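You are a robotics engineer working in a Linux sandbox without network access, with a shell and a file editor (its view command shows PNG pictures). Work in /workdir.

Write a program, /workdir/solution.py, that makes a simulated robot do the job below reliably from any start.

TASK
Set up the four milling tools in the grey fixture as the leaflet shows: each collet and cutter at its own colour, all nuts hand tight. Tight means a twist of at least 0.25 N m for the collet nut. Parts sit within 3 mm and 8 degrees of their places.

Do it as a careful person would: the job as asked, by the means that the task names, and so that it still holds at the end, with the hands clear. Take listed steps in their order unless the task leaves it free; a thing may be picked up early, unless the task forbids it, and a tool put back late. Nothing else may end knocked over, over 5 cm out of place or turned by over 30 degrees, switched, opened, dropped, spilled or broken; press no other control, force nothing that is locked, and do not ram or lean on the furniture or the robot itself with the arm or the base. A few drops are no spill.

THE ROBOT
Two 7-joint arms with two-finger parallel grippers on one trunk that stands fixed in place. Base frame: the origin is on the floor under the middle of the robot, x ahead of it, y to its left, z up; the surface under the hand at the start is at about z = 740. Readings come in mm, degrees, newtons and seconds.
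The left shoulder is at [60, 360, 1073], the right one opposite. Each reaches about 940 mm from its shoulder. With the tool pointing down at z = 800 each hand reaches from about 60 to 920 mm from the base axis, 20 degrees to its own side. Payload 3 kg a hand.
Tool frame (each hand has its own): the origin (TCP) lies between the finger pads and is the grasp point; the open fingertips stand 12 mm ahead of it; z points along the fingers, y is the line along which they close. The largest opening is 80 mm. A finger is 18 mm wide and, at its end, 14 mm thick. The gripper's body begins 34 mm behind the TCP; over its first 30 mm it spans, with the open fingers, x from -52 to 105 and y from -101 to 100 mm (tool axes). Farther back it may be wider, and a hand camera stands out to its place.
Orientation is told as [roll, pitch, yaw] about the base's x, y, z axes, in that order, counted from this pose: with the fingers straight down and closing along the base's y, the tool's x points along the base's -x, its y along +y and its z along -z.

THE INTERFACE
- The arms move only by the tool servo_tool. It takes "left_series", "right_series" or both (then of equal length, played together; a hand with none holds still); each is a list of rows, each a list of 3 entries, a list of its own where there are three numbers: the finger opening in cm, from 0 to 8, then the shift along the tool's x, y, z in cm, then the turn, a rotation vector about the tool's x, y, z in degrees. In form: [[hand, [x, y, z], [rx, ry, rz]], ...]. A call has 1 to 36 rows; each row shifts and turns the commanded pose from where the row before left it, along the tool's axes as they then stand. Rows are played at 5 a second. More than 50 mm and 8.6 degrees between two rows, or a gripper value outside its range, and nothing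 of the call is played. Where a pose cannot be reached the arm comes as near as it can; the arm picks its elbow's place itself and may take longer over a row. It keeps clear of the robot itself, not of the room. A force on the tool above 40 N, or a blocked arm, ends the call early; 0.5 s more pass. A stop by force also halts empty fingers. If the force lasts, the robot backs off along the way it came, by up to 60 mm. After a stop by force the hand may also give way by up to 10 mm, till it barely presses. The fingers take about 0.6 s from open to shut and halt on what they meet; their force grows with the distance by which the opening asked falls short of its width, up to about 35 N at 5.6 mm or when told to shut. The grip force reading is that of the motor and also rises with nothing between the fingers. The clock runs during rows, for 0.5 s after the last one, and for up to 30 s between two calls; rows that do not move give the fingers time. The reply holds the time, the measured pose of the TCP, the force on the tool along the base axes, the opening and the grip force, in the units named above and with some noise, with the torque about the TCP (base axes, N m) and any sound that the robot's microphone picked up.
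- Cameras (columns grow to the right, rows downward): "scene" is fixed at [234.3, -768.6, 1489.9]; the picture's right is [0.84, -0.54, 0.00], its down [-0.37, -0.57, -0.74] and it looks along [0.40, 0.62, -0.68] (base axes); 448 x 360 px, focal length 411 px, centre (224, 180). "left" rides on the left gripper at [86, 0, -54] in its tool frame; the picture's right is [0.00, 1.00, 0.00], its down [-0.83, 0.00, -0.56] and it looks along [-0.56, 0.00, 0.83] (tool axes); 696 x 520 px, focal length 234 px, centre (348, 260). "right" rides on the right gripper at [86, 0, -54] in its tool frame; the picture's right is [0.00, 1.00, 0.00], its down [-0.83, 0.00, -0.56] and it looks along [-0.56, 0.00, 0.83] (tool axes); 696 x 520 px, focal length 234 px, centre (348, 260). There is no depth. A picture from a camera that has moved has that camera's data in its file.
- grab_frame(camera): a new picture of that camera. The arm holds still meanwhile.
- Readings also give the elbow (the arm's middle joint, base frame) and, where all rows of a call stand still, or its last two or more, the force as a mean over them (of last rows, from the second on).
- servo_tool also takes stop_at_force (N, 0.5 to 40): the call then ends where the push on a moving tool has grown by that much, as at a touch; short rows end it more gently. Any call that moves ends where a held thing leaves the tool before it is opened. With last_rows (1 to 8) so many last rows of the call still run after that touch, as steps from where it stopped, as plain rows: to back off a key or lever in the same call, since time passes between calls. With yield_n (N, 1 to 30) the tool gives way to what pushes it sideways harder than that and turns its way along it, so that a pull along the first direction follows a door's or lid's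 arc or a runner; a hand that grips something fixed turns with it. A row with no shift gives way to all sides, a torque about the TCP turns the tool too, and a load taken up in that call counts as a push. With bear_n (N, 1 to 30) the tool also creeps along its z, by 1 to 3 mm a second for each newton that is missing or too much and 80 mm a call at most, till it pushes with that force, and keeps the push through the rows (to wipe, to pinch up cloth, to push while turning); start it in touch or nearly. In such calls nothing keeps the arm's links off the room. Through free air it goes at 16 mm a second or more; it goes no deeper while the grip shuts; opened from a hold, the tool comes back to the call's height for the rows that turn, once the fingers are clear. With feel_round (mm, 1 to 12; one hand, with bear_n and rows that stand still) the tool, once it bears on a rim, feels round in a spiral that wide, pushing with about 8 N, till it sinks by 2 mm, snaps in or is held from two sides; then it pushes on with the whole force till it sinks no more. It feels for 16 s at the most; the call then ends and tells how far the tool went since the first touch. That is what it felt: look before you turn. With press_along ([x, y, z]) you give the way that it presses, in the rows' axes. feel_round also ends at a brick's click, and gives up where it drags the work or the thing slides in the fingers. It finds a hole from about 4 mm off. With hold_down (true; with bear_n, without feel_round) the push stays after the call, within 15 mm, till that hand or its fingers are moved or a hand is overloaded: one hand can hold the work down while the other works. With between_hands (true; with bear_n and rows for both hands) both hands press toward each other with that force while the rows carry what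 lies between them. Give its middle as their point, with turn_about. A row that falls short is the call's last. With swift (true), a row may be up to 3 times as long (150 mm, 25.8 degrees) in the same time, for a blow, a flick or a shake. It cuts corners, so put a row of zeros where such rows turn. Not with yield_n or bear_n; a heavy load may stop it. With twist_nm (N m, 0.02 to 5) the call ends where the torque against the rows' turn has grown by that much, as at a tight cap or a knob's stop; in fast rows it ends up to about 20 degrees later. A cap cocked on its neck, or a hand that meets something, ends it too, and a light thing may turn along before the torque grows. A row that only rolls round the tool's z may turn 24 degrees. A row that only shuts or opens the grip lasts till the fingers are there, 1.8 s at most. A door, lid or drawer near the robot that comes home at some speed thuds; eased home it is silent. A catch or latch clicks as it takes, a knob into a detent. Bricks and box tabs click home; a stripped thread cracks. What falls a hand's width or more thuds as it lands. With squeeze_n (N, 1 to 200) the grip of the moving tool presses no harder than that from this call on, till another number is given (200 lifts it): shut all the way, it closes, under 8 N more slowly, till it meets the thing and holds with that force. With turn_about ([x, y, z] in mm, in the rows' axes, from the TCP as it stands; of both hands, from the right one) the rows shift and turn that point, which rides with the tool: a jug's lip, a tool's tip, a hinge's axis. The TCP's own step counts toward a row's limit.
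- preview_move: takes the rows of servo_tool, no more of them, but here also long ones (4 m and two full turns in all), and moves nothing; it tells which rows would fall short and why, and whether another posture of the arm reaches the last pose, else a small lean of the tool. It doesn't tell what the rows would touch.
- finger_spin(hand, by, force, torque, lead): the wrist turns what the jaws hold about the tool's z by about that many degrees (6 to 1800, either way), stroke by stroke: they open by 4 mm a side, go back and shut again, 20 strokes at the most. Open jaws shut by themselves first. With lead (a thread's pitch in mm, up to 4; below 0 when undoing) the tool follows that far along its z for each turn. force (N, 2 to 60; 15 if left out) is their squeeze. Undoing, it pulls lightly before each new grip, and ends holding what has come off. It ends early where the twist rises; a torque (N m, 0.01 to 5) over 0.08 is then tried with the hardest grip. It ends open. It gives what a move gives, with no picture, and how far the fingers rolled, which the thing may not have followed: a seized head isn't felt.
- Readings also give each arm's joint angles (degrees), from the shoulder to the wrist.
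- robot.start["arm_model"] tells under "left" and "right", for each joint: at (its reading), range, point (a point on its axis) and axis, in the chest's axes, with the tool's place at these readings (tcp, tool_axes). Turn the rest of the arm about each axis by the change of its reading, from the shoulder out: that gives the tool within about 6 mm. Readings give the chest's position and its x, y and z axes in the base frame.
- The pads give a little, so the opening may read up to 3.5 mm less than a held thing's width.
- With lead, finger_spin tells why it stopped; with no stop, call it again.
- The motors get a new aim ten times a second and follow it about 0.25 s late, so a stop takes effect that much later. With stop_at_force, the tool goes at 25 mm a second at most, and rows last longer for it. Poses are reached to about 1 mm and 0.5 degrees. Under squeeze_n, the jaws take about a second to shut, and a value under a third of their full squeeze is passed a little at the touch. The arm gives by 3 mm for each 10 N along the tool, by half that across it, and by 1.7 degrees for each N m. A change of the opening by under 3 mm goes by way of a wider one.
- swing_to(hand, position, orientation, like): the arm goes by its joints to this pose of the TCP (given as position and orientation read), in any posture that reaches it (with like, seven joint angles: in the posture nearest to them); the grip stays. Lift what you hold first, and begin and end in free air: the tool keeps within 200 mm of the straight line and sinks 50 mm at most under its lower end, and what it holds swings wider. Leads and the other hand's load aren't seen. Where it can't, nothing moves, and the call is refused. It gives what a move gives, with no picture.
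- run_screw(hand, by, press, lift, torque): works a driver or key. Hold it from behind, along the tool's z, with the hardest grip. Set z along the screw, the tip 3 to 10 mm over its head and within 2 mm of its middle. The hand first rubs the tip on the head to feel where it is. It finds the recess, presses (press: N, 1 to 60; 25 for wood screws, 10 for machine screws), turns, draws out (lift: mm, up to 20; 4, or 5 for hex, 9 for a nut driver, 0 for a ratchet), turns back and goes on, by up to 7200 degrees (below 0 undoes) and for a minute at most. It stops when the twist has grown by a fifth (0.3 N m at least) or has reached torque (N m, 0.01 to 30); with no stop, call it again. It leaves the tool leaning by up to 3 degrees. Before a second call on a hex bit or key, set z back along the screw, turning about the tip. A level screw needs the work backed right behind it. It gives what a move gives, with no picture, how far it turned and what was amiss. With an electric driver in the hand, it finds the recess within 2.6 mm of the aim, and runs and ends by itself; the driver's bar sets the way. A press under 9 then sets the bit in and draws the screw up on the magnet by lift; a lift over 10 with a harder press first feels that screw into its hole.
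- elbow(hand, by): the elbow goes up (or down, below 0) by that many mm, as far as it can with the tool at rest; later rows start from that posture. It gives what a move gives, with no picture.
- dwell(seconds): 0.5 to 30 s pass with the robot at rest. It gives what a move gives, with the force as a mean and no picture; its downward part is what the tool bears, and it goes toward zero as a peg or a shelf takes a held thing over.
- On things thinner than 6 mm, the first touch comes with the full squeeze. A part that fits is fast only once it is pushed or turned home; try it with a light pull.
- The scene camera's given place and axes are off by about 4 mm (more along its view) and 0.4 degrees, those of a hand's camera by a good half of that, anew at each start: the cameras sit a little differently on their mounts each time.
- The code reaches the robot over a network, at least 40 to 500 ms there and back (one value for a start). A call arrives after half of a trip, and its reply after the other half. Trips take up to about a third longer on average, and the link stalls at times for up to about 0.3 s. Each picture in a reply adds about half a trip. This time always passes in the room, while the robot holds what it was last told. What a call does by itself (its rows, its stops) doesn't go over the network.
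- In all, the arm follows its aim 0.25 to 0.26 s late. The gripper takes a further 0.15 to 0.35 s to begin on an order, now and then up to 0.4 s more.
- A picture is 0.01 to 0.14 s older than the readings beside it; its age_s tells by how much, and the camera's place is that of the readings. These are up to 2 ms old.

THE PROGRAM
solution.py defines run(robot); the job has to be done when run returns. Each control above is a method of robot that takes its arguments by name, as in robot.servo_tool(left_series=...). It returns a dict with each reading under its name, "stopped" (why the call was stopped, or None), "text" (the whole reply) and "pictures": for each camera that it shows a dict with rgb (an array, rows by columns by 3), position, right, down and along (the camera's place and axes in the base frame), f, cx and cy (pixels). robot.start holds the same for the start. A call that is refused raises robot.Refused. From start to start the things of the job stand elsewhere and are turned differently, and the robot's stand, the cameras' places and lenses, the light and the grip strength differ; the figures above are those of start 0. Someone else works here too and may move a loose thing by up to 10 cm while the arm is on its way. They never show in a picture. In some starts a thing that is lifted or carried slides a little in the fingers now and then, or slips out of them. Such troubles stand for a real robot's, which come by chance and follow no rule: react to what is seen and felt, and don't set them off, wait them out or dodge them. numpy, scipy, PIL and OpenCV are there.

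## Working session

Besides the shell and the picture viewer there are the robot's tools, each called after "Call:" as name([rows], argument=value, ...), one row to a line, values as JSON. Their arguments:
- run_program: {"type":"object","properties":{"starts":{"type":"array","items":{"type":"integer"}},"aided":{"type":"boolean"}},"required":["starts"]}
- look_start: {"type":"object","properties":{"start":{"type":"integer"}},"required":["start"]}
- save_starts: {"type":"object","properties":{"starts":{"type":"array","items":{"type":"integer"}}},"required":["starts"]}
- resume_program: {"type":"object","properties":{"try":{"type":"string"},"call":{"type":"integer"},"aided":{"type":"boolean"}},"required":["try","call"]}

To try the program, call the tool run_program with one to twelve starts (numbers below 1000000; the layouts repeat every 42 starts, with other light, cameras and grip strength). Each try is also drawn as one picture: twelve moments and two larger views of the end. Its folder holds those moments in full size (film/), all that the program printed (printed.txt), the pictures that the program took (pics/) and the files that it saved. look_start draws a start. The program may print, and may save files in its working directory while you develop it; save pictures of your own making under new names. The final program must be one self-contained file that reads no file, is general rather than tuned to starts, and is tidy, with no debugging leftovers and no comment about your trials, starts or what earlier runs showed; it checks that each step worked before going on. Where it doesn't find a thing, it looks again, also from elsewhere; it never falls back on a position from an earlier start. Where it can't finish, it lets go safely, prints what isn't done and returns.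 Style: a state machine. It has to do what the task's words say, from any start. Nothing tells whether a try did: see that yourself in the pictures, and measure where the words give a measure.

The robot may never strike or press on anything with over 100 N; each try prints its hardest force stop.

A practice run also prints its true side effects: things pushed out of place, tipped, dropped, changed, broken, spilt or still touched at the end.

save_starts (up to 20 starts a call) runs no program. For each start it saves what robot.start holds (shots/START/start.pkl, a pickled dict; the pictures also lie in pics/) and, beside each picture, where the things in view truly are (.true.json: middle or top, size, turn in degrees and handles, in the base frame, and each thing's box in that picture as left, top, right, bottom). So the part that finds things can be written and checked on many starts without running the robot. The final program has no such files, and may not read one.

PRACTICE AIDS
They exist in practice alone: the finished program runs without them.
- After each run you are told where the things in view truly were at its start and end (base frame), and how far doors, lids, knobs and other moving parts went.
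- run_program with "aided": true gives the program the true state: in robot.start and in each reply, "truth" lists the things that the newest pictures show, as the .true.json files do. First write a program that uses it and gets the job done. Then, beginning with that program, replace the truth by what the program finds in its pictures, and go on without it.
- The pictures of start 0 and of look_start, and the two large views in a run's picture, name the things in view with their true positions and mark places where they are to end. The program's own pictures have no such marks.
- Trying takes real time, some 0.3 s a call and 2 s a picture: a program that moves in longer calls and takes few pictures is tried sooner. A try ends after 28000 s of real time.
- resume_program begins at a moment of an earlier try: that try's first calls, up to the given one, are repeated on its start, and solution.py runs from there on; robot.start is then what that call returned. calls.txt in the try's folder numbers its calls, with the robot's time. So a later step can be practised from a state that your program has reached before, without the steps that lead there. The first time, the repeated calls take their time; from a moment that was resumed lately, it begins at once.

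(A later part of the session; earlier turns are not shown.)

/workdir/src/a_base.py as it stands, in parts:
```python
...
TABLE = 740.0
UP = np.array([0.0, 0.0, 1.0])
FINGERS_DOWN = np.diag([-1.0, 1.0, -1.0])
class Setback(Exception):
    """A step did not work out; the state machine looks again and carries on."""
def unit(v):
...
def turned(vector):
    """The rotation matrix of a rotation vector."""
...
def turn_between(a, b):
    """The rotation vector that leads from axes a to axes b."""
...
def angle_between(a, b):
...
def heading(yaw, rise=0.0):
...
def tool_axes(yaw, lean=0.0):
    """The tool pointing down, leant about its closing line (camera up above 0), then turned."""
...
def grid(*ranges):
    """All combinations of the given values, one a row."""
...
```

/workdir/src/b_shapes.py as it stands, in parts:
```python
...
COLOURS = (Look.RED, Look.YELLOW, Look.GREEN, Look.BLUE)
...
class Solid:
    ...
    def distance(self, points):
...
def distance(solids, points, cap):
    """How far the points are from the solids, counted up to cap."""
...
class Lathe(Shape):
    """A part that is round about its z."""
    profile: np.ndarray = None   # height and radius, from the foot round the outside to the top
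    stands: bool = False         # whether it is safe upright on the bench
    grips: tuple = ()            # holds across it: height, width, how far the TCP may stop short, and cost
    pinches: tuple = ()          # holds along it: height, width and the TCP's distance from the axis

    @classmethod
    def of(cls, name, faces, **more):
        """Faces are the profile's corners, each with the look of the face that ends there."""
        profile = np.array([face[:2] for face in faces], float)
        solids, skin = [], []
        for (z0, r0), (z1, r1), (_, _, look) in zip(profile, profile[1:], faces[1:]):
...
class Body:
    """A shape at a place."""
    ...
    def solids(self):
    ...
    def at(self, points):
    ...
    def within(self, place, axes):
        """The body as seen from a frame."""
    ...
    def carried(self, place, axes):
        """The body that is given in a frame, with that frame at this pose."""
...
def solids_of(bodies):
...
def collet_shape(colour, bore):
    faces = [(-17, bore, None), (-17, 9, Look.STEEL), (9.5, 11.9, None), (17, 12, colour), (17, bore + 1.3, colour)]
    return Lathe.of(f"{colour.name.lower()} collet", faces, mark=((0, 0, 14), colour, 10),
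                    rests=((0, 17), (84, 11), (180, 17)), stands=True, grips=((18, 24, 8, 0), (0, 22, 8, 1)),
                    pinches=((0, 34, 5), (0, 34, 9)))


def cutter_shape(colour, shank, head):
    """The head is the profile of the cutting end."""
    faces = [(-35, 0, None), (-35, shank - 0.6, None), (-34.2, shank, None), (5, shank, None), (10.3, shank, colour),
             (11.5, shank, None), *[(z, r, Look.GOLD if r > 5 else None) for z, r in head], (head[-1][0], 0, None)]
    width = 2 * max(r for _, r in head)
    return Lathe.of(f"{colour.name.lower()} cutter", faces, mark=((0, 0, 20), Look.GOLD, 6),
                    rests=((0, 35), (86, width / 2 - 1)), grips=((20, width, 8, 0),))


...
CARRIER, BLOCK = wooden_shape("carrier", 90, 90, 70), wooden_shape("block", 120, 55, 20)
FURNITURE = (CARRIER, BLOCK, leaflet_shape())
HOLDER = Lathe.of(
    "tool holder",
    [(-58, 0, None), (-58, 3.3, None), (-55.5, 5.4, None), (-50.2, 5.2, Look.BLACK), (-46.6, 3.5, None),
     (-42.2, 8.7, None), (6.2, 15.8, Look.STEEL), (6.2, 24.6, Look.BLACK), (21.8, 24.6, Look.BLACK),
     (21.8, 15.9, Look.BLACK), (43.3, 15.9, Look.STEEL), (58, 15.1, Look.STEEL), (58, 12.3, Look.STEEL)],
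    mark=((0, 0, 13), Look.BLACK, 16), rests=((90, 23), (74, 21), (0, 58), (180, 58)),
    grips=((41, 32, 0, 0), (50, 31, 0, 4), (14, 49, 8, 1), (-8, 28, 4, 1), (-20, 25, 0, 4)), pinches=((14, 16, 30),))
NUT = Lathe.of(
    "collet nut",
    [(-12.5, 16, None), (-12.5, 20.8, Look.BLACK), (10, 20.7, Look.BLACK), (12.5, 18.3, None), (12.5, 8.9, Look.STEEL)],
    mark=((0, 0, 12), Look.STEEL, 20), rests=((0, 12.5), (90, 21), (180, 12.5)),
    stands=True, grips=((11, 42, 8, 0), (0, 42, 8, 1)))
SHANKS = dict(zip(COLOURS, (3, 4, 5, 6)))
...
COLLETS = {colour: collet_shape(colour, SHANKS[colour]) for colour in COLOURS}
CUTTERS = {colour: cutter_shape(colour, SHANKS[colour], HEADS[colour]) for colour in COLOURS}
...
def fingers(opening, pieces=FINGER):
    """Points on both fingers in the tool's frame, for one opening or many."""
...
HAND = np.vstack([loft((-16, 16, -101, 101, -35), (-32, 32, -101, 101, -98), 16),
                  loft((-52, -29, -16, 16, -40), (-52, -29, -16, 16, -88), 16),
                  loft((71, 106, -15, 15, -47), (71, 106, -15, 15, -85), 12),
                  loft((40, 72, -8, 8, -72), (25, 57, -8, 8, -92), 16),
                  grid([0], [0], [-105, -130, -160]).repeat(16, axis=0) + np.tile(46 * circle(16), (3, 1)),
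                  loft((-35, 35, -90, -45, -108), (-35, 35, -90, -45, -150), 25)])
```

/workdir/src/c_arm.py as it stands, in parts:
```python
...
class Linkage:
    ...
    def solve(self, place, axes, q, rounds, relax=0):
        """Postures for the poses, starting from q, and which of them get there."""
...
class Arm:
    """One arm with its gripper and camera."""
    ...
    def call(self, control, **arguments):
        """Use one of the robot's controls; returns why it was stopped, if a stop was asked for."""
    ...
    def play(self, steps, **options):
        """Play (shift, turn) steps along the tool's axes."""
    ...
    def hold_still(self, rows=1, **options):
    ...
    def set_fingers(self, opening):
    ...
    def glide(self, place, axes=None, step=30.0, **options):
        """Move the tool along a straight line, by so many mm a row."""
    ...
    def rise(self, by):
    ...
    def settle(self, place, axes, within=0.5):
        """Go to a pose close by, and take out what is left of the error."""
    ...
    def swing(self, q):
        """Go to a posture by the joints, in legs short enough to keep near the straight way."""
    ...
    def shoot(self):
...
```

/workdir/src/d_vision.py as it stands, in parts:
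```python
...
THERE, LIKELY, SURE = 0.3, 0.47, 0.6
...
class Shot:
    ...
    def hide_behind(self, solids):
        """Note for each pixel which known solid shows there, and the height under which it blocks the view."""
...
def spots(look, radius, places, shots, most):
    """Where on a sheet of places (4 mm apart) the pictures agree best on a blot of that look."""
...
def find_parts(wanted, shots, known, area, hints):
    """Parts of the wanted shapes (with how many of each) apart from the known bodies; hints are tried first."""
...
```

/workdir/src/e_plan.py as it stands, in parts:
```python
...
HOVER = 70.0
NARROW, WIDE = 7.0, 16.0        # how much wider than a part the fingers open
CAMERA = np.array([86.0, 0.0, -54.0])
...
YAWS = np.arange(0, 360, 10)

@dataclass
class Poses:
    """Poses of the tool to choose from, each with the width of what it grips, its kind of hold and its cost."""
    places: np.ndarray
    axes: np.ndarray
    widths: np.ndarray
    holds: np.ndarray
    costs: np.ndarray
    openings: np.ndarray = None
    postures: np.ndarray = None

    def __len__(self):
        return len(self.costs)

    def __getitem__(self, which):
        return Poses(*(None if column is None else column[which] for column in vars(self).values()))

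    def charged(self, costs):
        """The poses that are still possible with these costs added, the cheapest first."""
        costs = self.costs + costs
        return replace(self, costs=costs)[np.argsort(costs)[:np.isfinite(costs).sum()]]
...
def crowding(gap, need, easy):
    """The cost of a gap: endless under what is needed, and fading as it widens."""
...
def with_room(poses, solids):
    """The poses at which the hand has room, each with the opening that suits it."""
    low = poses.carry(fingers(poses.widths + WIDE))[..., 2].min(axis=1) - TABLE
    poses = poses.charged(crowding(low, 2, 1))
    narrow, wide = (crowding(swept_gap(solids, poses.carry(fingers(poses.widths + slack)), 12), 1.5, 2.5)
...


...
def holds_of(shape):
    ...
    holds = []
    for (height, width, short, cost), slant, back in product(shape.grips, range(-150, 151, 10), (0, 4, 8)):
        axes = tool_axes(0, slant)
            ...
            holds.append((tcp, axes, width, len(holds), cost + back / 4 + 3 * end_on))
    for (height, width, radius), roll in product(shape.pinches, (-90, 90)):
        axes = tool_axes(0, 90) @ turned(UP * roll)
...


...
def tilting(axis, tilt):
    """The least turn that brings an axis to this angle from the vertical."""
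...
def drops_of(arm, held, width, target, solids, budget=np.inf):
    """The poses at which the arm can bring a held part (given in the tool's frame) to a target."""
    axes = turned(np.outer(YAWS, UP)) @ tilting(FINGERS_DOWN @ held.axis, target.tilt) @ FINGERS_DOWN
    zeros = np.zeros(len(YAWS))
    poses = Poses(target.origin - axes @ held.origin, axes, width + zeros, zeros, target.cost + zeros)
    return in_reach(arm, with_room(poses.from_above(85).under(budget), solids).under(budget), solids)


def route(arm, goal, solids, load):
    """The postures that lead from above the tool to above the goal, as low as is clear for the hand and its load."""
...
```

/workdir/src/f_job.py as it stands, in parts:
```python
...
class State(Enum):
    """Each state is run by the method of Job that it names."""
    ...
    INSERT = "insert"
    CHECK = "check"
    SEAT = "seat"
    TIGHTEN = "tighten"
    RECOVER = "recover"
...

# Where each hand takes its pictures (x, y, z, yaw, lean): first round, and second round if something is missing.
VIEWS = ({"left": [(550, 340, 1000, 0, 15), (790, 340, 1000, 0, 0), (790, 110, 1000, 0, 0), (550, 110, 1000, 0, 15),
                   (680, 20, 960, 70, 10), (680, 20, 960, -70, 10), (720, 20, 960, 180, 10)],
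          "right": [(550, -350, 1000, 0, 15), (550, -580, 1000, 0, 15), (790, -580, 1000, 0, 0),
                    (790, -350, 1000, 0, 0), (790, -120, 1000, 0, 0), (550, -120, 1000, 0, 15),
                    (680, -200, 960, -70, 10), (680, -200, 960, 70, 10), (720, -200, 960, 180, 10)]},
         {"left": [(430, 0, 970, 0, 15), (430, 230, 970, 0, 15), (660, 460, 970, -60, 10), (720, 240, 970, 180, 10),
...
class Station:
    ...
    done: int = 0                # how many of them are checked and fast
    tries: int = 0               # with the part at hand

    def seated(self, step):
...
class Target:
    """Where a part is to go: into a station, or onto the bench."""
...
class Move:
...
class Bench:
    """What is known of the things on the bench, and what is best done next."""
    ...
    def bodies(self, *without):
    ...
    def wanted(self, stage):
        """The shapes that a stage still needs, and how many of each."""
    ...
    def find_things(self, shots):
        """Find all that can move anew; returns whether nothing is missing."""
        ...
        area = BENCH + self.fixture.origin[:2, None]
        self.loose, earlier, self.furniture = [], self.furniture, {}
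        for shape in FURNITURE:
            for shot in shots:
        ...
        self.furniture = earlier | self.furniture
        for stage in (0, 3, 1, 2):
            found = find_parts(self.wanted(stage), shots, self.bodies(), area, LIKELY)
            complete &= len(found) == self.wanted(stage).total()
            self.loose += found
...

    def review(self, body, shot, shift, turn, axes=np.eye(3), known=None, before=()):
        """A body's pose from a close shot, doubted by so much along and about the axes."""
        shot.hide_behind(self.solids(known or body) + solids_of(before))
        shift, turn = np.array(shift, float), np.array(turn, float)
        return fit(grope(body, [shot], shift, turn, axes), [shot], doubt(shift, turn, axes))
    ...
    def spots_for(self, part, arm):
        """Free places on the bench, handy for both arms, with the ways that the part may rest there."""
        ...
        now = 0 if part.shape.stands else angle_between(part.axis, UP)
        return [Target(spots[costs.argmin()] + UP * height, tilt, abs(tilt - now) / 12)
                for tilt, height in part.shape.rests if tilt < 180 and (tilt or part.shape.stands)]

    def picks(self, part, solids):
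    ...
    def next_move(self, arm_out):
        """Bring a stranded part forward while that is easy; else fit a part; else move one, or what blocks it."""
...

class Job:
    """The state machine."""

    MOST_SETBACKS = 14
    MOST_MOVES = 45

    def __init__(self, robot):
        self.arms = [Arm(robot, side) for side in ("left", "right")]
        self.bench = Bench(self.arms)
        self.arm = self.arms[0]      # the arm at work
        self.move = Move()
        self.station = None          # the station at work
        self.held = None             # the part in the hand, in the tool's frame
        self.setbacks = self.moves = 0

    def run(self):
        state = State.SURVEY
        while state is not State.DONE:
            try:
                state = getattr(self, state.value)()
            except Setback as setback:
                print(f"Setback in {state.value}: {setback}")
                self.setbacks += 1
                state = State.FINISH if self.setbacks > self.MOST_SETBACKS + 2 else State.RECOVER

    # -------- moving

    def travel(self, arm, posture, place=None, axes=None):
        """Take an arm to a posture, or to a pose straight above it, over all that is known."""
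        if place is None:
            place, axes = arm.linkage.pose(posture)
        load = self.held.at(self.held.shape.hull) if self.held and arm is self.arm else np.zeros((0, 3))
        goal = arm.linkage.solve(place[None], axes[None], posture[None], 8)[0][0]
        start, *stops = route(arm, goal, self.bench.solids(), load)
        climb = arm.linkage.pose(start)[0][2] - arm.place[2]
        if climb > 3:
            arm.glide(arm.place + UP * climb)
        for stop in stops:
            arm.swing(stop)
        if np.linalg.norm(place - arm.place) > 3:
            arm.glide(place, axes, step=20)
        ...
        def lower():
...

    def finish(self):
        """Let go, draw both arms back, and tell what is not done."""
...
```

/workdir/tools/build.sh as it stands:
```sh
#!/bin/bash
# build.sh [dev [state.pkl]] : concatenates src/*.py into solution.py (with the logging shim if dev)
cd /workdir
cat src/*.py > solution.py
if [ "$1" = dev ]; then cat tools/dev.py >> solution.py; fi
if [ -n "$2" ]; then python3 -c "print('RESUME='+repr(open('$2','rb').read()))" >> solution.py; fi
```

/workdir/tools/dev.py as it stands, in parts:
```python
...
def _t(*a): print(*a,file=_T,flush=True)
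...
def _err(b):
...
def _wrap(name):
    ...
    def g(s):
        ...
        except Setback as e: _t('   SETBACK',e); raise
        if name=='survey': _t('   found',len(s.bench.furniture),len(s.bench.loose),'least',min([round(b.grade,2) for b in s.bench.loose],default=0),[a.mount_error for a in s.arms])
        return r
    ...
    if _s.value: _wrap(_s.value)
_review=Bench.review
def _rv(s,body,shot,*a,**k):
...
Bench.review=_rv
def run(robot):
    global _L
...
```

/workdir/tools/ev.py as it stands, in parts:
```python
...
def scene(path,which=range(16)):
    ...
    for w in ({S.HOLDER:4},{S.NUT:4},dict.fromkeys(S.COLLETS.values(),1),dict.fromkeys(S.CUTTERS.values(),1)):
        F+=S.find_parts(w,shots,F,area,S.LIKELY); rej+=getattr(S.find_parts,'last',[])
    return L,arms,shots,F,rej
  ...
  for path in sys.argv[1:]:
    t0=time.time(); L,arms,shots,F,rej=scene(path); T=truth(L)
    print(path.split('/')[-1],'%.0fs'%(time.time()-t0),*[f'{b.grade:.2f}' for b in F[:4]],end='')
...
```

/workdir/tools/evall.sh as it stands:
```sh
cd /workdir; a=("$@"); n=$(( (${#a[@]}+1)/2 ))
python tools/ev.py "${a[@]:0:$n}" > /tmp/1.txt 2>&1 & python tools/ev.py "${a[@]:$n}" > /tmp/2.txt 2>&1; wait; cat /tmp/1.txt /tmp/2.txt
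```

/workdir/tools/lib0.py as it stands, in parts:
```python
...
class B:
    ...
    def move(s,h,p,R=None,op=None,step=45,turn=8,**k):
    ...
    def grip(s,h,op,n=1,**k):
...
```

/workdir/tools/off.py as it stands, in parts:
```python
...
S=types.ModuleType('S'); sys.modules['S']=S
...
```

```bash
cd /workdir; python3 - <<'E'
s=open('src/e_plan.py').read()
a=s.index("    for (height, width, short, cost), slant"); b=s.index("    for (height, width, radius), roll")
s=s[:a]+'''    for (height, width, least, cost), slant, back in product(shape.grips, range(-150, 151, 10), (0, 4, 8, 11)):
        axes = tool_axes(0, slant)
        tcp = UP * height - unit(axes[:, 2] * [1, 1, 0]) * back
        bite = 12 * abs(axes[0, 2]) + 9 * abs(axes[2, 2]) - back
        pads = distance(shape.solids, tcp + fingers(width) @ axes.T, 5)
        hand = distance(shape.solids, tcp + HAND @ axes.T, 10)
        if pads.min() > -1.2 and hand.min() > 5 and (back == 0 or (abs(slant) > 25 and bite > least)):
            end_on = (unit(axes @ CAMERA)[2] ** 2 * (height - shape.foot) / 100) ** 2
            holds.append((tcp, axes, width, len(holds), cost + back / 4 + 3 * end_on))
'''+s[b:]
s=s.replace("crowding(low, 2, 1)","crowding(low, 0.8, 1)")
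s=s.replace('''    zeros = np.zeros(len(YAWS))
    poses = Poses(target.origin - axes @ held.origin, axes, width + zeros, zeros, target.cost + zeros)
''','''    zeros, pointing_away = np.zeros(len(YAWS)), (axes @ held.axis)[:, 0] + np.sin(np.radians(target.tilt))
    poses = Poses(target.origin - axes @ held.origin, axes, width + zeros, zeros, target.cost + pointing_away)
''')
open('src/e_plan.py','w').write(s)

s=open('src/b_shapes.py').read()
s=s.replace("how far the TCP may stop short, and cost","how far past the axis the pads must reach, cost")
s=s.replace("grips=((18, 24, 8, 0), (0, 22, 8, 1))","grips=((18, 24, 6, 0), (0, 22, 3.5, 1))")
s=s.replace("(86, width / 2 - 1)), grips=((20, width, 8, 0),))","(87, width / 2 - 0.8)), grips=((20, width, 3.5, 0),))")
s=s.replace("grips=((41, 32, 0, 0), (50, 31, 0, 4), (14, 49, 8, 1), (-8, 28, 4, 1), (-20, 25, 0, 4)), pinches=((14, 16, 30),))",
 "grips=((41, 32, 12, 0), (50, 31, 12, 4), (14, 49, 3.5, 1), (-8, 28, 7, 1), (-20, 25, 12, 4)),\n    pinches=((14, 16, 30),))")
s=s.replace("grips=((11, 42, 8, 0), (0, 42, 8, 1))","grips=((11, 42, 9, 0), (0, 42, 6, 1))")
open('src/b_shapes.py','w').write(s)

s=open('src/f_job.py').read()
s=s.replace('''    CHECK = "check"
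''','''    CHECK = "check"
    PRESS = "press"
''')
a=s.index('@dataclass\nclass Step'); b=s.index("# Where each hand")
s=s[:a]+'''@dataclass
class Step:
    """A step of the leaflet. Heights are those of the part's origin above the bench."""
    shapes: dict                 # by the station's colour
    mouth: float                 # where its foot meets the top of what is there
    caught: float                # lower than this it is safely in
    seated: float
    touch: float                 # the push that counts as a touch, in N
    probe: float                 # the opening at which the fingertips meet its top
    fasten: State                # what takes it down the last bit


STEPS = (Step(dict.fromkeys(COLOURS, HOLDER), 146, 92, 74, 8, 12, State.SEAT),
         Step(COLLETS, 149, 135, 125, 3, 8, State.PRESS),
         Step(CUTTERS, 177, 155, 143, 3, 0, State.PRESS),
         Step(dict.fromkeys(COLOURS, NUT), 192, 144, 134, 3, 28, State.TIGHTEN))
TIGHT = 0.4                      # N m
FINGERTIP = 12.0                 # how far it stands ahead of the TCP

'''+s[b:]
s=s.replace('''    tries: int = 0               # with the part at hand
''','''    tight: bool = False
''')
s=s.replace('''        self.loose, earlier, self.furniture = [], self.furniture, {}
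''','''        hints, earlier, self.loose, self.furniture = self.loose, self.furniture, [], {}
''')
s=s.replace('''        for stage in (0, 3, 1, 2):
            found = find_parts(self.wanted(stage), shots, self.bodies(), area, LIKELY)
''','''        if CARRIER in self.furniture:
            hints += [Body(HOLDER, hole, np.eye(3)) for hole in self.furniture[CARRIER].at(CARRIER_HOLES)]
        for stage in (0, 3, 1, 2):
            found = find_parts(self.wanted(stage), shots, self.bodies(), area, hints)
''')
s=s.replace('''    def review(self, body, shot, shift, turn, axes=np.eye(3), known=None, before=()):
        """A body's pose from a close shot, doubted by so much along and about the axes."""
        shot.hide_behind(self.solids(known or body) + solids_of(before))
''','''    def review(self, body, shot, shift, turn, axes=np.eye(3), before=()):
        """A body's pose from a close shot, doubted by so much along and about the axes."""
        shot.hide_behind(self.solids(body) + solids_of(before))
''')
s=s.replace('''        return [Target(spots[costs.argmin()] + UP * height, tilt, abs(tilt - now) / 12)
                for tilt, height in part.shape.rests if tilt < 180 and (tilt or part.shape.stands)]
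''','''        rests = [(tilt, height, abs(tilt - now) / 12) for tilt, height in part.shape.rests
                 if tilt < 180 and (tilt or part.shape.stands)]
        half_laid = (50, -(part.shape.hull @ heading(0, 40)).min(), 30)
        return [Target(spots[costs.argmin()] + UP * height, tilt, cost) for tilt, height, cost in rests + [half_laid]]
''')
a=s.index('class Job:')
s=s[:a]+'''class Job:
    """The state machine."""

    MOST_SETBACKS = 14
    MOST_MOVES = 45
    MOST_TRIES = 4

    def __init__(self, robot):
        self.arms = [Arm(robot, side) for side in ("left", "right")]
        self.bench = Bench(self.arms)
        self.arm = self.arms[0]      # the arm at work
        self.move = Move()
        self.station = None          # the station at work
        self.held = None             # the part in the hand, in the tool's frame
        self.proud = 0.0             # how far the station's newest part stands above its seat
        self.setbacks = self.moves = self.tries = 0

    def run(self):
        state = State.SURVEY
        while state is not State.DONE:
            try:
                state = getattr(self, state.value)()
            except Setback as setback:
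                print(f"Setback in {state.value}: {setback}")
                self.setbacks += 1
                state = State.FINISH if self.setbacks > self.MOST_SETBACKS + 2 else State.RECOVER

    # -------- moving

    def travel(self, arm, posture, place=None, axes=None):
        """Take an arm to a posture, or to a pose straight above it, over all that is known."""
        if place is None:
            place, axes = arm.linkage.pose(posture)
        load = self.held.at(self.held.shape.hull) if self.held and arm is self.arm else np.zeros((0, 3))
        goal = arm.linkage.solve(place[None], axes[None], posture[None], 8)[0][0]
        if np.abs(goal - arm.posture).max() > 20 or np.linalg.norm((place - arm.place)[:2]) > 15:
            start, *stops = route(arm, goal, self.bench.solids(), load)
            climb = arm.linkage.pose(start)[0][2] - arm.place[2]
            if climb > 3:
                arm.glide(arm.place + UP * climb)
            for stop in stops:
                arm.swing(stop)
        if np.linalg.norm(place - arm.place) > 3 or np.linalg.norm(turn_between(arm.axes, axes)) > 2:
            arm.glide(place, axes, step=20)

    def park(self, arm):
        if np.abs(arm.posture - Arm.PARK).max() > 15:
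            self.travel(arm, Arm.PARK)

    def use(self, arm):
        for other in self.arms:
            if other is not arm:
                self.park(other)
        self.arm = arm

    def hover(self, pose, rise=HOVER):
        self.travel(self.arm, pose.postures, pose.places + UP * rise, pose.axes)

    def look_from(self, views):
        """Shots from those of the views that the arm at work reaches."""
        arm, views, shots = self.arm, np.array(views, float), []
        arm.set_fingers(80)
        postures, reached = arm.linkage.postures(views[:, :3], tool_axes(views[:, 3], views[:, 4]))
        for posture in postures[reached]:
            self.travel(arm, posture)
            shots.append(arm.shoot())
        return shots

    def drop_poses(self, target):
        drops = drops_of(self.arm, self.held, self.move.pick.widths, target, self.bench.solids())
        return drops.charged(np.abs(drops.postures - self.arm.posture).max(axis=1) / 200) if len(drops) else drops

    def carry_to(self, target, rise):
        """Bring the held part this high above a target; returns the tool's pose at the target."""
        drops = self.drop_poses(target)
        if not len(drops):
            raise Setback(f"there is no way to set the {self.held.shape.name} down")
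        self.hover(drops[0], rise)
        self.check_hold()
        return drops[0]

    def grips(self, width):
        return -4.5 < self.arm.width - width < 3

    def check_hold(self):
        if not self.grips(self.move.pick.widths):
            raise Setback(f"the {self.move.part.shape.name} is not in the hand")

    def let_go(self, opening):
        self.arm.set_fingers(opening)
        self.held = None
        self.arm.rise(HOVER)

    def go_above(self, height, width, roll=None):
        """Bring a hand, fingers straight down, over this height at the station; roll is for its last joint."""
        handle, target = Body(NUT, np.zeros(3), FINGERS_DOWN), Target(np.r_[self.station.foot[:2], height])
        choices = {}
        for arm in self.arms:
            poses = drops_of(arm, handle, width, target, self.bench.solids(*self.station.parts))
            if len(poses):
                off = np.abs(poses.postures[:, 6] - (arm.posture[6] if roll is None else arm.linkage.REST[6] + roll))
                choices[arm] = poses.charged(off / 10 + 4 * (arm is not self.arm))[0]
        if not choices:
            raise Setback(f"the {self.station.colour.name.lower()} socket can't be reached from above")
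        self.use(min(choices, key=lambda arm: choices[arm].costs))
        self.hover(choices[self.arm], 55)
        return choices[self.arm]

    def grip_from_above(self, height, width, roll):
        """Grip the station's newest part, with the TCP this high above its origin."""
        part = self.station.parts[-1]
        pose = self.go_above(part.origin[2] + height, width, roll)
        self.arm.set_fingers(width + WIDE)
        if self.arm.glide(pose.places, pose.axes, step=5, stop_at_force=6):
            raise Setback(f"the hand touched something beside the {part.shape.name}")
        self.arm.settle(pose.places, pose.axes, 0.8)
        self.arm.set_fingers(0)
        if not self.grips(width):
            raise Setback(f"the {part.shape.name} is not between the fingers")

    # -------- the states

    def survey(self):
        """Find the things from above; if any is missing, look from other places as well."""
        shots = []
        for views in VIEWS:
            for arm in sorted(self.arms, key=lambda arm: arm is not self.arm):
                self.use(arm)
                shots += self.look_from(views[arm.side])
            if self.bench.find_things(shots):
                break
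        if not self.bench.fixture:
            raise Setback("the fixture is not to be seen")
        return State.CHOOSE

    def choose(self):
        if self.bench.stage == len(STEPS) or self.moves == self.MOST_MOVES:
            return State.FINISH
        self.move = self.bench.next_move(self.arm)
        if not self.move:
            raise Setback("no part that is due can be found and reached")
        self.moves, self.tries, self.station = self.moves + 1, 0, self.move.target.station
        return State.PICK

    def pick(self):
        """Make sure from close by that the part is still there, take it and lift it."""
        arm, planned, pick = self.move.arm, self.move.part, self.move.pick
        self.use(arm)
        self.hover(pick)
        part = self.bench.review(planned, arm.shoot(), (3, 3, 0.1), (0.1, 0.1, 2))
        if part.grade < THERE or np.linalg.norm(part.origin - planned.origin) > 6:
            raise Setback(f"the {part.shape.name} is no longer where it was")
        place = pick.places + part.origin - planned.origin
        arm.set_fingers(pick.openings)
        arm.settle(place + UP * 45, pick.axes, 1.2)
        self.bench.failed_picks.append(pick)
        if arm.glide(place, pick.axes, step=4, stop_at_force=6) and arm.place[2] > place[2] + 2:
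            raise Setback(f"the hand touched something above the {part.shape.name}")
        arm.set_fingers(0)
        self.check_hold()
        self.held = part.within(arm.place, arm.axes)
        self.held.origin[1] = planned.within(pick.places, pick.axes).origin[1]
        self.bench.loose.remove(planned)
        arm.rise(HOVER)
        self.check_hold()
        self.bench.failed_picks.pop()
        return State.INSERT if self.station else State.PUT_DOWN

    def look_at_hold(self, shot):
        """Learn how the part sits in the fingers, in case it slid; returns it as it stands in the room."""
        arm = self.arm

        def seen(swung, shift, pitch):
            part = self.held.carried(np.zeros(3), turned([0, swung, 0])).carried(arm.place, arm.axes)
            return self.bench.review(part, shot, (shift, 0.2, shift), (0.2, pitch, 0.2), arm.axes)

        kept = seen(0, 0.6, 1.2)
        slid = max((seen(swung, 3, 3) for swung in (0, -9, 9, -18, 18)), key=lambda part: part.grade)
        part = slid if slid.grade > kept.grade + (0.14 if self.tries < 2 else 0.03) else kept
        self.held = part.within(arm.place, arm.axes)
        return part

    def lower_onto_bench(self, height, opening):
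        """Lower the held part till it rests, at most to a little under this height, and let go."""
        arm = self.arm
        way = self.held.carried(arm.place, arm.axes).origin[2] - height
        arm.glide(arm.place - UP * (way + 1.5), step=3, stop_at_force=7 if self.held.shape is HOLDER else 3)
        part = self.held.carried(arm.place, arm.axes)
        self.let_go(opening)
        return part

    def put_down(self):
        """Set the part on a free spot, from where it can be taken better, and see how it came to rest."""
        pose = self.carry_to(self.move.target, 40)
        part = self.lower_onto_bench(self.move.target.origin[2], pose.openings)
        shots = self.look_from([(*(part.origin[:2] - 30 * heading(yaw)[:2]), 940, yaw, 10) for yaw in (-70, 0, 70)])
        area = part.origin[:2, None] + [-100, 100]
        found = find_parts({part.shape: 1}, shots, self.bench.bodies(), area, [])
        self.bench.loose += found
        return State.CHOOSE if found else State.SURVEY

    def insert(self):
        """Line the part up over its station by sight, and lower it in by touch."""
        arm, station, step = self.arm, self.station, STEPS[self.station.done]
        self.tries += 1
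        if self.tries > self.MOST_TRIES:
            raise Setback(f"the {self.held.shape.name} does not go in")
        pose = self.carry_to(self.move.target, step.mouth + 30 - step.caught)
        shot = arm.shoot()
        part = self.look_at_hold(shot)
        if angle_between(part.axis, UP) > 8:
            return State.INSERT
        centre = station.foot
        if station.parts:
            holder = self.bench.review(station.parts[0], shot, (0.7, 0.7, 0.1), 0.1, before=[part])
            centre = np.r_[holder.origin[:2], TABLE]
        axes = tilting(part.axis, 0) @ arm.axes
        foot, feel = centre - axes @ self.held.origin, min(1 + 3 * self.tries, 10)
        arm.settle(foot + UP * (step.mouth + 4), axes, 0.7)

        def lands():
            touched = arm.glide(np.r_[arm.place[:2], foot[2] + step.seated - 6], step=2, stop_at_force=step.touch)
            self.check_hold()
            return touched and arm.place[2] < foot[2] + step.caught and np.hypot(*(arm.place - foot)[:2]) < feel + 3

        landed = lands()
        if not landed and arm.place[2] > foot[2] + step.caught:
            arm.hold_still(3, bear_n=8, feel_round=feel, press_along=(-UP @ arm.axes).tolist())
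            landed = lands()
        if not landed:
            arm.rise(foot[2] + step.mouth + 30 - arm.place[2])
            return State.INSERT
        self.let_go(pose.openings)
        station.parts.append(station.seated(step))
        self.tries = 0
        return State.CHECK

    def check(self):
        """Feel with the fingertips how high the station's newest part stands."""
        station, step = self.station, STEPS[self.station.done]
        part = station.parts[-1]
        pose = self.go_above(part.origin[2] + part.shape.top + FINGERTIP, step.probe)
        self.arm.set_fingers(step.probe)
        self.arm.glide(pose.places - UP * 7, pose.axes, step=2.5, stop_at_force=4)
        self.proud = self.arm.place[2] - pose.places[2]
        self.arm.rise(55 - min(self.proud, 0))
        if self.proud < -4:
            station.parts.pop()
            raise Setback(f"the {part.shape.name} is not at its station")
        if self.proud < 3 and (station.tight or part.shape is not NUT):
            station.done += 1
            return State.CHOOSE
        self.tries += 1
        if self.tries > 2 * self.MOST_TRIES:
            return State.FINISH
        return step.fasten if self.proud < step.caught - step.seated else State.PRESS

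    def press(self):
        """Work a part that has caught on something down into its place."""
        height, width = self.station.parts[-1].shape.grips[0][:2]
        self.grip_from_above(height + 6 + self.proud, width, 45 * (-1) ** self.tries)
        self.arm.rise(1.5)
        self.arm.hold_still(3, bear_n=8, feel_round=4)
        self.let_go(width + WIDE)
        return State.CHECK

    def seat(self):
        """Turn the holder to and fro under a light push until its slots take the keys."""
        self.grip_from_above(52, 32, -100)
        arm, still = self.arm, (np.zeros(3), np.zeros(3))
        way, start = np.sign(arm.linkage.lines[6] @ arm.linkage.axes[:, 2]), arm.place[2]
        for sense in (1, 1, 1, -1, -1, -1):
            turns = [(np.zeros(3), UP * 2 * way * sense)] * 33
            if arm.play([still] * 3 + turns, bear_n=10, twist_nm=0.4) or arm.place[2] < start - 6:
                break
        self.let_go(32 + WIDE)
        return State.CHECK

    def tighten(self):
        """Spin the nut down until the twist rises. The hand keeps its height, clear of the cutter's tip."""
        self.grip_from_above(16.5, 42, 0)
        arm = self.arm
        for _ in range(4):
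            stopped = arm.call("finger_spin", hand=arm.side, by=840, force=15, torque=TIGHT, lead=0.1)
            if stopped:
                break
        self.station.tight = "torque asked for" in str(stopped)
        self.let_go(42 + WIDE + NARROW)
        return State.CHECK

    def recover(self):
        """Free the hand; then see to the station at work, or look at everything anew."""
        arm, station = self.arm, self.station
        if self.held and self.grips(self.move.pick.widths):
            arm.rise(20)
            targets = self.bench.spots_for(self.held.carried(arm.place, arm.axes), arm)
            self.move = replace(self.move, target=min(targets, key=lambda target: self.drop_poses(target).least))
            return State.PUT_DOWN
        if self.held and station and np.hypot(*(self.held.carried(arm.place, arm.axes).origin - station.foot)[:2]) < 20:
            station.parts.append(station.seated(STEPS[station.done]))
        self.let_go(arm.width + WIDE)
        if self.setbacks > self.MOST_SETBACKS:
            return State.FINISH
        return State.CHECK if station and len(station.parts) > station.done else State.SURVEY

'''+s[s.index('    def finish(self):'):]
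open('src/f_job.py','w').write(s)
s=open('src/b_shapes.py').read()
s=s.replace('''FURNITURE = (CARRIER''','''CARRIER_HOLES = grid([-47.5, 47.5], [-47.5, 47.5], [64])    # where a holder's origin is when it stands in one
FURNITURE = (CARRIER''')
open('src/b_shapes.py','w').write(s)
s=open('tools/ev.py').read()
s=s.replace("F+=S.find_parts(w,shots,F,area,S.LIKELY)","F+=S.find_parts(w,shots,F,area,[S.Body(S.HOLDER,h,np.eye(3)) for h in F[1].at(S.CARRIER_HOLES)])")
open('tools/ev.py','w').write(s)
s=open('tools/dev.py').read()
a=s.index('_review=Bench.review'); b=s.index('def run(robot)')
s=s[:a]+'''_review=Bench.review; _quiet=[0]
def _rec(s,body,shot,r,a,k,tag=''):
    _t(f'   see #{_L.n} {body.shape.name} g={r.grade:.2f}{tag} moved',r.origin-body.origin,f'{angle_between(r.axis,body.axis):.1f}',_err(r))
    _pk.dump((_L.n,(body.shape.name,body.origin,body.axes),[(b.shape.name,b.origin,b.axes) for b in s.bodies(body)+list(k.get('before',()))],a,shot.arm.mount_error),_RV); _RV.flush()
def _rv(s,body,shot,*a,**k):
    r=_review(s,body,shot,*a,**k)
    if _quiet[0]: _quiet.append((body,r,a,k))
    else: _rec(s,body,shot,r,a,k)
    return r
_lah=Job.look_at_hold
def _lh(s,shot):
    _quiet[:]=[1]; r=_lah(s,shot); q=_quiet[1:]; _quiet[:]=[0]
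    _rec(s.bench,q[0][0],shot,r,q[0][2],q[0][3],f' (kept {q[0][1].grade:.2f} slid {max(x[1].grade for x in q[1:]):.2f})'); return r
Job.look_at_hold=_lh
_RV=open('reviews.pkl','wb')
Bench.review=_rv
'''+s[b:]
s=s.replace("        if name=='survey':","        if name=='check': _t(f'   proud {s.proud:.1f}',_err(s.station.parts[-1]))\n        if name=='put_down' and r is State.CHOOSE: _t('   rests',s.bench.loose[-1].origin,round(s.bench.loose[-1].grade,2),_err(s.bench.loose[-1]))\n        if name=='survey':")
open('tools/dev.py','w').write(s)
E
time bash tools/evall.sh runs/011_start{1,2,4,12,13,15,18,24,32,35,38,41} runs/012_start0 runs/013_start2
```

```text
011_start1 17s 0.59 0.64 0.72 0.59     0.3:66 1.1:60 0.3:67 0.7:70 0.6:60 0.8:68 1.5:65 0.3:61 0.1:62 1.0:67 0.8:65 0.6:60 0.4:68 0.8:70 1.0:67 0.8:66 | FP
011_start2 20s 0.59 0.67 0.70 0.55     1.1:59 1.1:62 1.6:71 1.0:66 1.0:62 1.3:70 1.4:67 1.3:59 1.6:68 0.6:67 0.8:59 1.1:64 0.6:71 0.7:68 0.9:74 0.7:74 | FP
011_start4 19s 0.60 0.72 0.70 0.62     1.0:72 0.9:61 1.3:67 0.6:71 0.4:59 1.1:65 0.5:71 0.4:61 1.2:61 0.7:69 0.8:59 0.9:58 0.5:70 0.9:71 1.3:69 1.5:69 | FP
011_start12 16s 0.60 0.68 0.69 0.60     0.6:66 0.3:61 0.5:72 0.8:67 0.3:62 0.6:71 0.5:55 0.6:64 0.8:69 0.3:68 0.6:63 0.5:64 0.7:72 0.5:72 0.8:73 0.8:70 | FP
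011_start13 15s 0.61 0.71 0.71 0.63     0.4:69 0.9:62 1.0:62 0.9:72 1.7:56 1.3:70 1.0:71 1.1:62 1.3:65 0.6:67 1.6:64 0.5:61 1.0:72 1.4:75 0.5:71 1.4:76 | FP
011_start15 18s 0.59 0.74 0.68 0.62     1.1:73 0.9:62 1.4:65 1.1:74 0.7:64 1.5:70 1.7:73 1.5:60 1.1:68 1.4:72 0.9:57 1.5:65 0.9:72 1.5:73 1.5:75 1.1:75 | FP
011_start18 21s 0.59 0.73 0.70 0.59     0.3:69 1.0:59 1.4:69 0.3:69 0.5:59 0.9:67 0.6:70 0.7:61 0.7:64 1.0:72 0.3:60 1.4:59 0.5:71 1.0:73 0.8:71 0.9:68 | FP
011_start24 18s 0.58 0.70 0.68 0.63     0.8:66 0.3:58 0.7:63 1.0:67 0.3:56 1.1:64 0.7:69 0.7:60 0.6:53 1.0:68 0.4:56 0.8:56 1.1:71 0.8:67 0.8:67 0.7:65 | FP
011_start32 17s 0.60 0.69 0.74 0.59     1.1:70 1.4:64 1.6:72 0.5:73 0.8:64 1.6:78 1.3:65 1.3:63 1.8:74 0.7:67 1.1:63 1.6:72 1.1:71 1.4:73 1.0:75 1.2:74 | FP
011_start35 19s 0.59 0.71 0.68 0.60     0.4:69 0.9:62 0.9:64 0.8:69 1.3:57 1.1:67 0.8:69 1.1:61 0.8:63 1.2:67 0.9:60 1.2:61 1.3:71 1.5:67 1.0:70 1.6:71 | FP
011_start38 18s 0.60 0.72 0.66 0.60     1.2:71 0.1:60 0.7:66 1.6:68 1.1:67 1.1:75 1.1:60 0.3:57 1.4:69 0.2:54 0.3:59 1.2:72 1.3:73 0.8:70 0.5:66 0.9:59 | FP
011_start41 20s 0.59 0.75 0.66 0.58     1.0:71 0.9:59 1.2:64 0.8:68 1.0:62 0.8:66 0.7:69 0.4:60 1.9:66 0.6:73 0.8:57 0.8:58 0.9:78 0.5:75 0.5:72 0.9:74 | FP
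012_start0 25s 0.59 0.70 0.73 0.58     1.2:69 0.3:59 1.3:69 0.7:70 0.5:59 1.6:67 1.1:69 1.5:60 0.7:63 1.5:67 0.8:55 1.0:62 1.2:72 1.0:68 0.9:70 1.1:71 **MISS collet nut [820.0, -75.0, 753.0] 1** **MISS collet nut [820.0, -77.0, 821.0] 0** **MISS collet nut [820.0, -77.0, 869.0] 0** **MISS collet nut [671.0, -36.0, 878.0] 0** **MISS collet nut [465.0, -80.0, 868.0] 0** **MISS collet nut [463.0, -80.0, 792.0] 0** **MISS collet nut [465.0, -80.0, 753.0] 0** **MISS tool holder [420.0, 85.0, 833.0] 90** **MISS tool holder [420.0, 85.0, 858.0] 90** **MISS tool holder [550.0, -50.0, 890.0] 64** **MISS tool holder [680.0, -258.0, 913.0] 1** **MISS tool holder [681.0, -259.0, 893.0] 2** **MISS tool holder [679.0, -256.0, 820.0] 2** **MISS tool holder [680.0, -256.0, 815.0] 1** **MISS tool holder [741.0, 404.0, 831.0] 87** **MISS tool holder [738.0, 403.0, 1006.0] 87** **MISS tool holder [778.0, 304.0, 902.0] 43** **MISS tool holder [681.0, 14.0, 966.0] 4** **MISS tool holder [679.0, 13.0, 914.0] 4** **MISS tool holder [682.0, 16.0, 893.0] 1** **MISS tool holder [681.0, 14.0, 890.0] 2** **MISS tool holder [682.0, 16.0, 822.0] 1** **MISS tool holder [680.0, 15.0, 814.0] 1** **MISS tool holder [580.0, 26.0, 828.0] 74** **MISS tool holder [580.0, 26.0, 879.0] 74** **MISS tool holder [467.0, 61.0, 876.0] 71** **MISS tool holder [465.0, 61.0, 802.0] 72** **MISS tool holder [466.0, 61.0, 762.0] 73** **MISS tool holder [469.0, 57.0, 761.0] 74** **MISS tool holder [469.0, 58.0, 830.0] 74** **MISS tool holder [472.0, 57.0, 980.0] 74** **MISS tool holder [595.0, 48.0, 926.0] 35** **MISS tool holder [677.0, -76.0, 946.0] 1** **MISS tool holder [676.0, -75.0, 914.0] 1** **MISS tool holder [678.0, -78.0, 892.0] 1** **MISS tool holder [679.0, -77.0, 822.0] 1** **MISS tool holder [680.0, -75.0,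 815.0] 0** **MISS tool holder [803.0, 25.0, 832.0] 90** **MISS tool holder [803.0, 26.0, 931.0] 90** **MISS tool holder [464.0, 60.0, 930.0] 89** **MISS tool holder [465.0, 61.0, 805.0] 89** **MISS tool holder [463.0, 60.0, 764.0] 89** **MISS tool holder [462.0, 64.0, 763.0] 90** **MISS tool holder [462.0, 66.0, 831.0] 88** **MISS tool holder [463.0, 66.0, 1006.0] 88** **MISS tool holder [594.0, -11.0, 999.0] 57** **MISS tool holder [678.0, -165.0, 962.0] 4** **MISS tool holder [676.0, -167.0, 914.0] 4** **MISS tool holder [679.0, -166.0, 892.0] 2** **MISS tool holder [679.0, -167.0, 823.0] 1** | FP
013_start2 19s 0.58 0.66 0.73 0.58     1.4:58 0.9:61 1.4:71 0.8:65 0.7:61 1.1:71 1.0:67 1.1:59 1.3:70 0.6:66 0.8:61 0.8:67 0.5:70 0.7:67 0.7:73 0.6:74 **MISS tool holder [602.0, 268.0, 873.0] 0** **MISS tool holder [603.0, 270.0, 898.0] 0** **MISS tool holder [691.0, 2.0, 919.0] 1** **MISS tool holder [630.0, -258.0, 914.0] 0** **MISS tool holder [630.0, -257.0, 892.0] 1** **MISS tool holder [631.0, -256.0, 821.0] 0** **MISS tool holder [630.0, -256.0, 814.0] 0** **MISS tool holder [401.0, 60.0, 833.0] 89** **MISS tool holder [402.0, 58.0, 908.0] 90** **MISS tool holder [488.0, 34.0, 881.0] 57** **MISS tool holder [632.0, 15.0, 913.0] 1** **MISS tool holder [630.0, 16.0, 889.0] 1** **MISS tool holder [631.0, 16.0, 822.0] 1** **MISS tool holder [630.0, 15.0, 814.0] 0** **MISS tool holder [543.0, 38.0, 830.0] 87** **MISS tool holder [542.0, 37.0, 1029.0] 87** **MISS tool holder [589.0, 18.0, 967.0] 52** **MISS tool holder [630.0, -75.0, 990.0] 4** **MISS tool holder [630.0, -75.0, 916.0] 4** **MISS tool holder [630.0, -73.0, 890.0] 2** **MISS tool holder [631.0, -75.0, 822.0] 1** **MISS tool holder [630.0, -76.0, 814.0] 0** **MISS tool holder [791.0, 139.0, 833.0] 91** **MISS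 tool holder [790.0, 138.0, 929.0] 91** **MISS tool holder [642.0, 42.0, 941.0] 91** **MISS tool holder [459.0, 21.0, 929.0] 90** **MISS tool holder [459.0, 24.0, 805.0] 90** **MISS tool holder [458.0, 22.0, 763.0] 90** **MISS tool holder [458.0, 24.0, 820.0] 72** **MISS tool holder [458.0, 25.0, 864.0] 72** **MISS tool holder [460.0, 20.0, 866.0] 72** **MISS tool holder [461.0, 19.0, 793.0] 71** **MISS tool holder [461.0, 19.0, 761.0] 74** **MISS tool holder [462.0, 20.0, 831.0] 74** **MISS tool holder [461.0, 19.0, 1006.0] 74** **MISS tool holder [590.0, -21.0, 959.0] 35** **MISS tool holder [629.0, -166.0, 969.0] 1** **MISS tool holder [631.0, -166.0, 911.0] 1** **MISS tool holder [629.0, -166.0, 891.0] 1** **MISS tool holder [628.0, -166.0, 822.0] 0** **MISS tool holder [631.0, -167.0, 822.0] 1** **MISS tool holder [630.0, -166.0, 814.0] 0** **MISS yellow collet [534.0, -351.0, 828.0] 0** **MISS yellow collet [533.0, -349.0, 901.0] 0** **MISS yellow collet [630.0, -74.0, 917.0] 0** **MISS yellow collet [630.0, -71.0, 891.0] 2** **MISS yellow collet [630.0, -75.0, 867.0] 5** **MISS blue collet [544.0, -455.0, 831.0] 2** **MISS blue collet [541.0, -454.0, 856.0] 2** **MISS blue collet [629.0, -254.0, 917.0] 2** **MISS blue collet [628.0, -252.0, 890.0] 3** **MISS blue collet [630.0, -255.0, 865.0] 3** **MISS green collet [661.0, -446.0, 831.0] 1** **MISS green collet [662.0, -450.0, 930.0] 1** **MISS green collet [630.0, -165.0, 930.0] 2** **MISS green collet [632.0, -167.0, 918.0] 1** **MISS green collet [632.0, -163.0, 891.0] 2** **MISS green collet [631.0, -165.0, 868.0] 2** **MISS green collet [630.0, -165.0, 865.0] 0** 2.4/2:61 **MISS red collet [689.0, -307.0, 826.0] 2** **MISS red collet [691.0, -305.0, 902.0] 2** **MISS red collet [631.0, 17.0, 917.0] 1** **MISS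 red collet [630.0, 16.0, 893.0] 1** **MISS red collet [633.0, 15.0, 894.0] 1** **MISS red collet [632.0, 16.0, 870.0] 1** **MISS red collet [631.0, 15.0, 865.0] 0** **MISS yellow cutter [667.0, -507.0, 853.0] 1** **MISS yellow cutter [668.0, -506.0, 876.0] 1** **MISS yellow cutter [630.0, -77.0, 946.0] 1** **MISS yellow cutter [630.0, -77.0, 923.0] 7** **MISS yellow cutter [631.0, -78.0, 908.0] 7** **MISS yellow cutter [631.0, -77.0, 884.0] 6** **MISS yellow cutter [629.0, -74.0, 883.0] 0** **MISS green cutter [486.0, -520.0, 851.0] 1** **MISS green cutter [486.0, -521.0, 926.0] 1** **MISS green cutter [629.0, -166.0, 945.0] 1** **MISS green cutter [631.0, -164.0, 920.0] 1** **MISS green cutter [629.0, -167.0, 883.0] 2** **MISS blue cutter [606.0, -512.0, 850.0] 1** **MISS blue cutter [606.0, -512.0, 874.0] 1** **MISS blue cutter [629.0, -256.0, 944.0] 1** **MISS blue cutter [630.0, -255.0, 922.0] 1** **MISS blue cutter [629.0, -254.0, 919.0] 1** **MISS blue cutter [628.0, -256.0, 882.0] 1** 1.7/2:71 **MISS red cutter [546.0, -515.0, 849.0] 1** **MISS red cutter [547.0, -516.0, 950.0] 1** **MISS red cutter [630.0, 16.0, 948.0] 1** **MISS red cutter [630.0, 14.0, 944.0] 1** **MISS red cutter [630.0, 14.0, 920.0] 1** **MISS red cutter [633.0, 16.0, 920.0] 0** **MISS red cutter [632.0, 15.0, 905.0] 0** **MISS red cutter [631.0, 17.0, 881.0] 3** **MISS collet nut [795.0, -195.0, 823.0] 0** **MISS collet nut [796.0, -196.0, 849.0] 0** **MISS collet nut [628.0, -255.0, 960.0] 0** **MISS collet nut [627.0, -254.0, 937.0] 0** **MISS collet nut [628.0, -257.0, 937.0] 0** **MISS collet nut [630.0, -255.0, 880.0] 0** **MISS collet nut [630.0, -256.0, 876.0] 0** | FP
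real	2m17.013s
user	4m19.063s
sys	0m2.102s
```

```bash
cd /workdir; sed -i 's/T=truth(L)$/T=truth(L[:shots[-1].call+1])/' tools/ev.py; python3 - <<'E'
s=open('src/f_job.py').read()
s=s.replace('''    def check_hold(self):
        if not self.grips(self.move.pick.widths):
            raise Setback(f"the {self.move.part.shape.name} is not in the hand")
''','''    def holds(self):
        return self.held is not None and self.arm.width > 1.5

    def check_hold(self):
        if not self.holds():
            raise Setback(f"the {self.held.shape.name} has slipped out of the hand")
''')
s=s.replace('''    def grips(self, width):
        return -4.5 < self.arm.width - width < 3

''','''    def grip(self, part, width):
        self.arm.set_fingers(0)
        if not -4.5 < self.arm.width - width < 3:
            raise Setback(f"the {part.shape.name} is not between the fingers")

''')
s=s.replace('''        self.arm.set_fingers(0)
        if not self.grips(width):
            raise Setback(f"the {part.shape.name} is not between the fingers")
''','''        self.grip(part, width)
''')
s=s.replace('''        arm.set_fingers(0)
        self.check_hold()
        self.held = part''','''        self.grip(part, pick.widths)
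        self.held = part''')
s=s.replace("        if self.held and self.grips(self.move.pick.widths):\n","        if self.holds():\n")
open('src/f_job.py','w').write(s)
E
grep -n "grips" src/f_job.py; cd tools; python3 scn.py ../runs/011_start12; (python3 dry.py 1 2 4 12 13 15 18 24 32 35 38 41 > /tmp/dry.txt 2>&1 &) ; cd ..; tools/build.sh dev
```

```text
497:        height, width = self.station.parts[-1].shape.grips[0][:2]
12 20; 
```

Call:
run_program(starts=[1], aided=true)

```text
start 1: the program ran to its end; ended at 1853 s after 608 calls; force stops 1, the hardest at 40 N; side effects: none; picture: runs/014_start1/film.png
truly, at the start (base frame, mm): tool holder middle [486.0, 111.0, 763.0], turned -140.0 degrees; red collet middle [709.0, -319.0, 757.0], turned 62.0 degrees; ball nose cutter middle [639.0, -480.0, 779.0], turned -177.0 degrees; tool holder middle [486.0, -52.0, 763.0], turned -32.0 degrees; yellow collet middle [534.0, -214.0, 757.0], turned -158.0 degrees; taper cutter middle [759.0, -474.0, 781.0], turned -177.0 degrees; tool holder middle [421.0, 246.0, 763.0], turned 45.0 degrees; green collet middle [825.0, -374.0, 757.0], turned 14.0 degrees; end cutter middle [579.0, -483.0, 781.0], turned -177.0 degrees; tool holder middle [699.0, -55.0, 763.0], turned -39.0 degrees; blue collet middle [615.0, -353.0, 751.0], turned 175.0 degrees; roughing cutter middle [699.0, -477.0, 780.0], turned -177.0 degrees; collet nut middle [733.0, 72.0, 752.0], turned -73.0 degrees; collet nut middle [827.0, -18.0, 752.0], turned 21.0 degrees; collet nut middle [736.0, -184.0, 752.0], turned 136.0 degrees; collet nut middle [775.0, -296.0, 752.0], turned 114.0 degrees
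truly, at the end (base frame, mm): tool holder middle [630.0, 14.0, 814.0], turned -88.0 degrees; red collet middle [630.0, 14.0, 865.0], turned 113.0 degrees; ball nose cutter middle [630.0, 14.0, 881.0], turned -82.0 degrees; tool holder middle [630.0, -166.0, 814.0], turned 90.0 degrees; yellow collet middle [629.0, -75.0, 865.0], turned -180.0 degrees; taper cutter middle [630.0, -75.0, 883.0], turned -133.0 degrees; tool holder middle [630.0, -75.0, 814.0], turned 89.0 degrees; end cutter middle [631.0, -166.0, 883.0], turned -120.0 degrees; tool holder middle [630.0, -255.0, 814.0], turned 91.0 degrees; roughing cutter middle [631.0, -255.0, 882.0], turned -131.0 degrees; collet nut middle [630.0, 14.0, 874.0], turned -97.0 degrees; collet nut middle [630.0, -75.0, 874.0], turned 19.0 degrees; collet nut middle [630.0, -166.0, 874.0], turned 103.0 degrees; collet nut middle [630.0, -255.0, 874.0], turned 127.0 degrees
```

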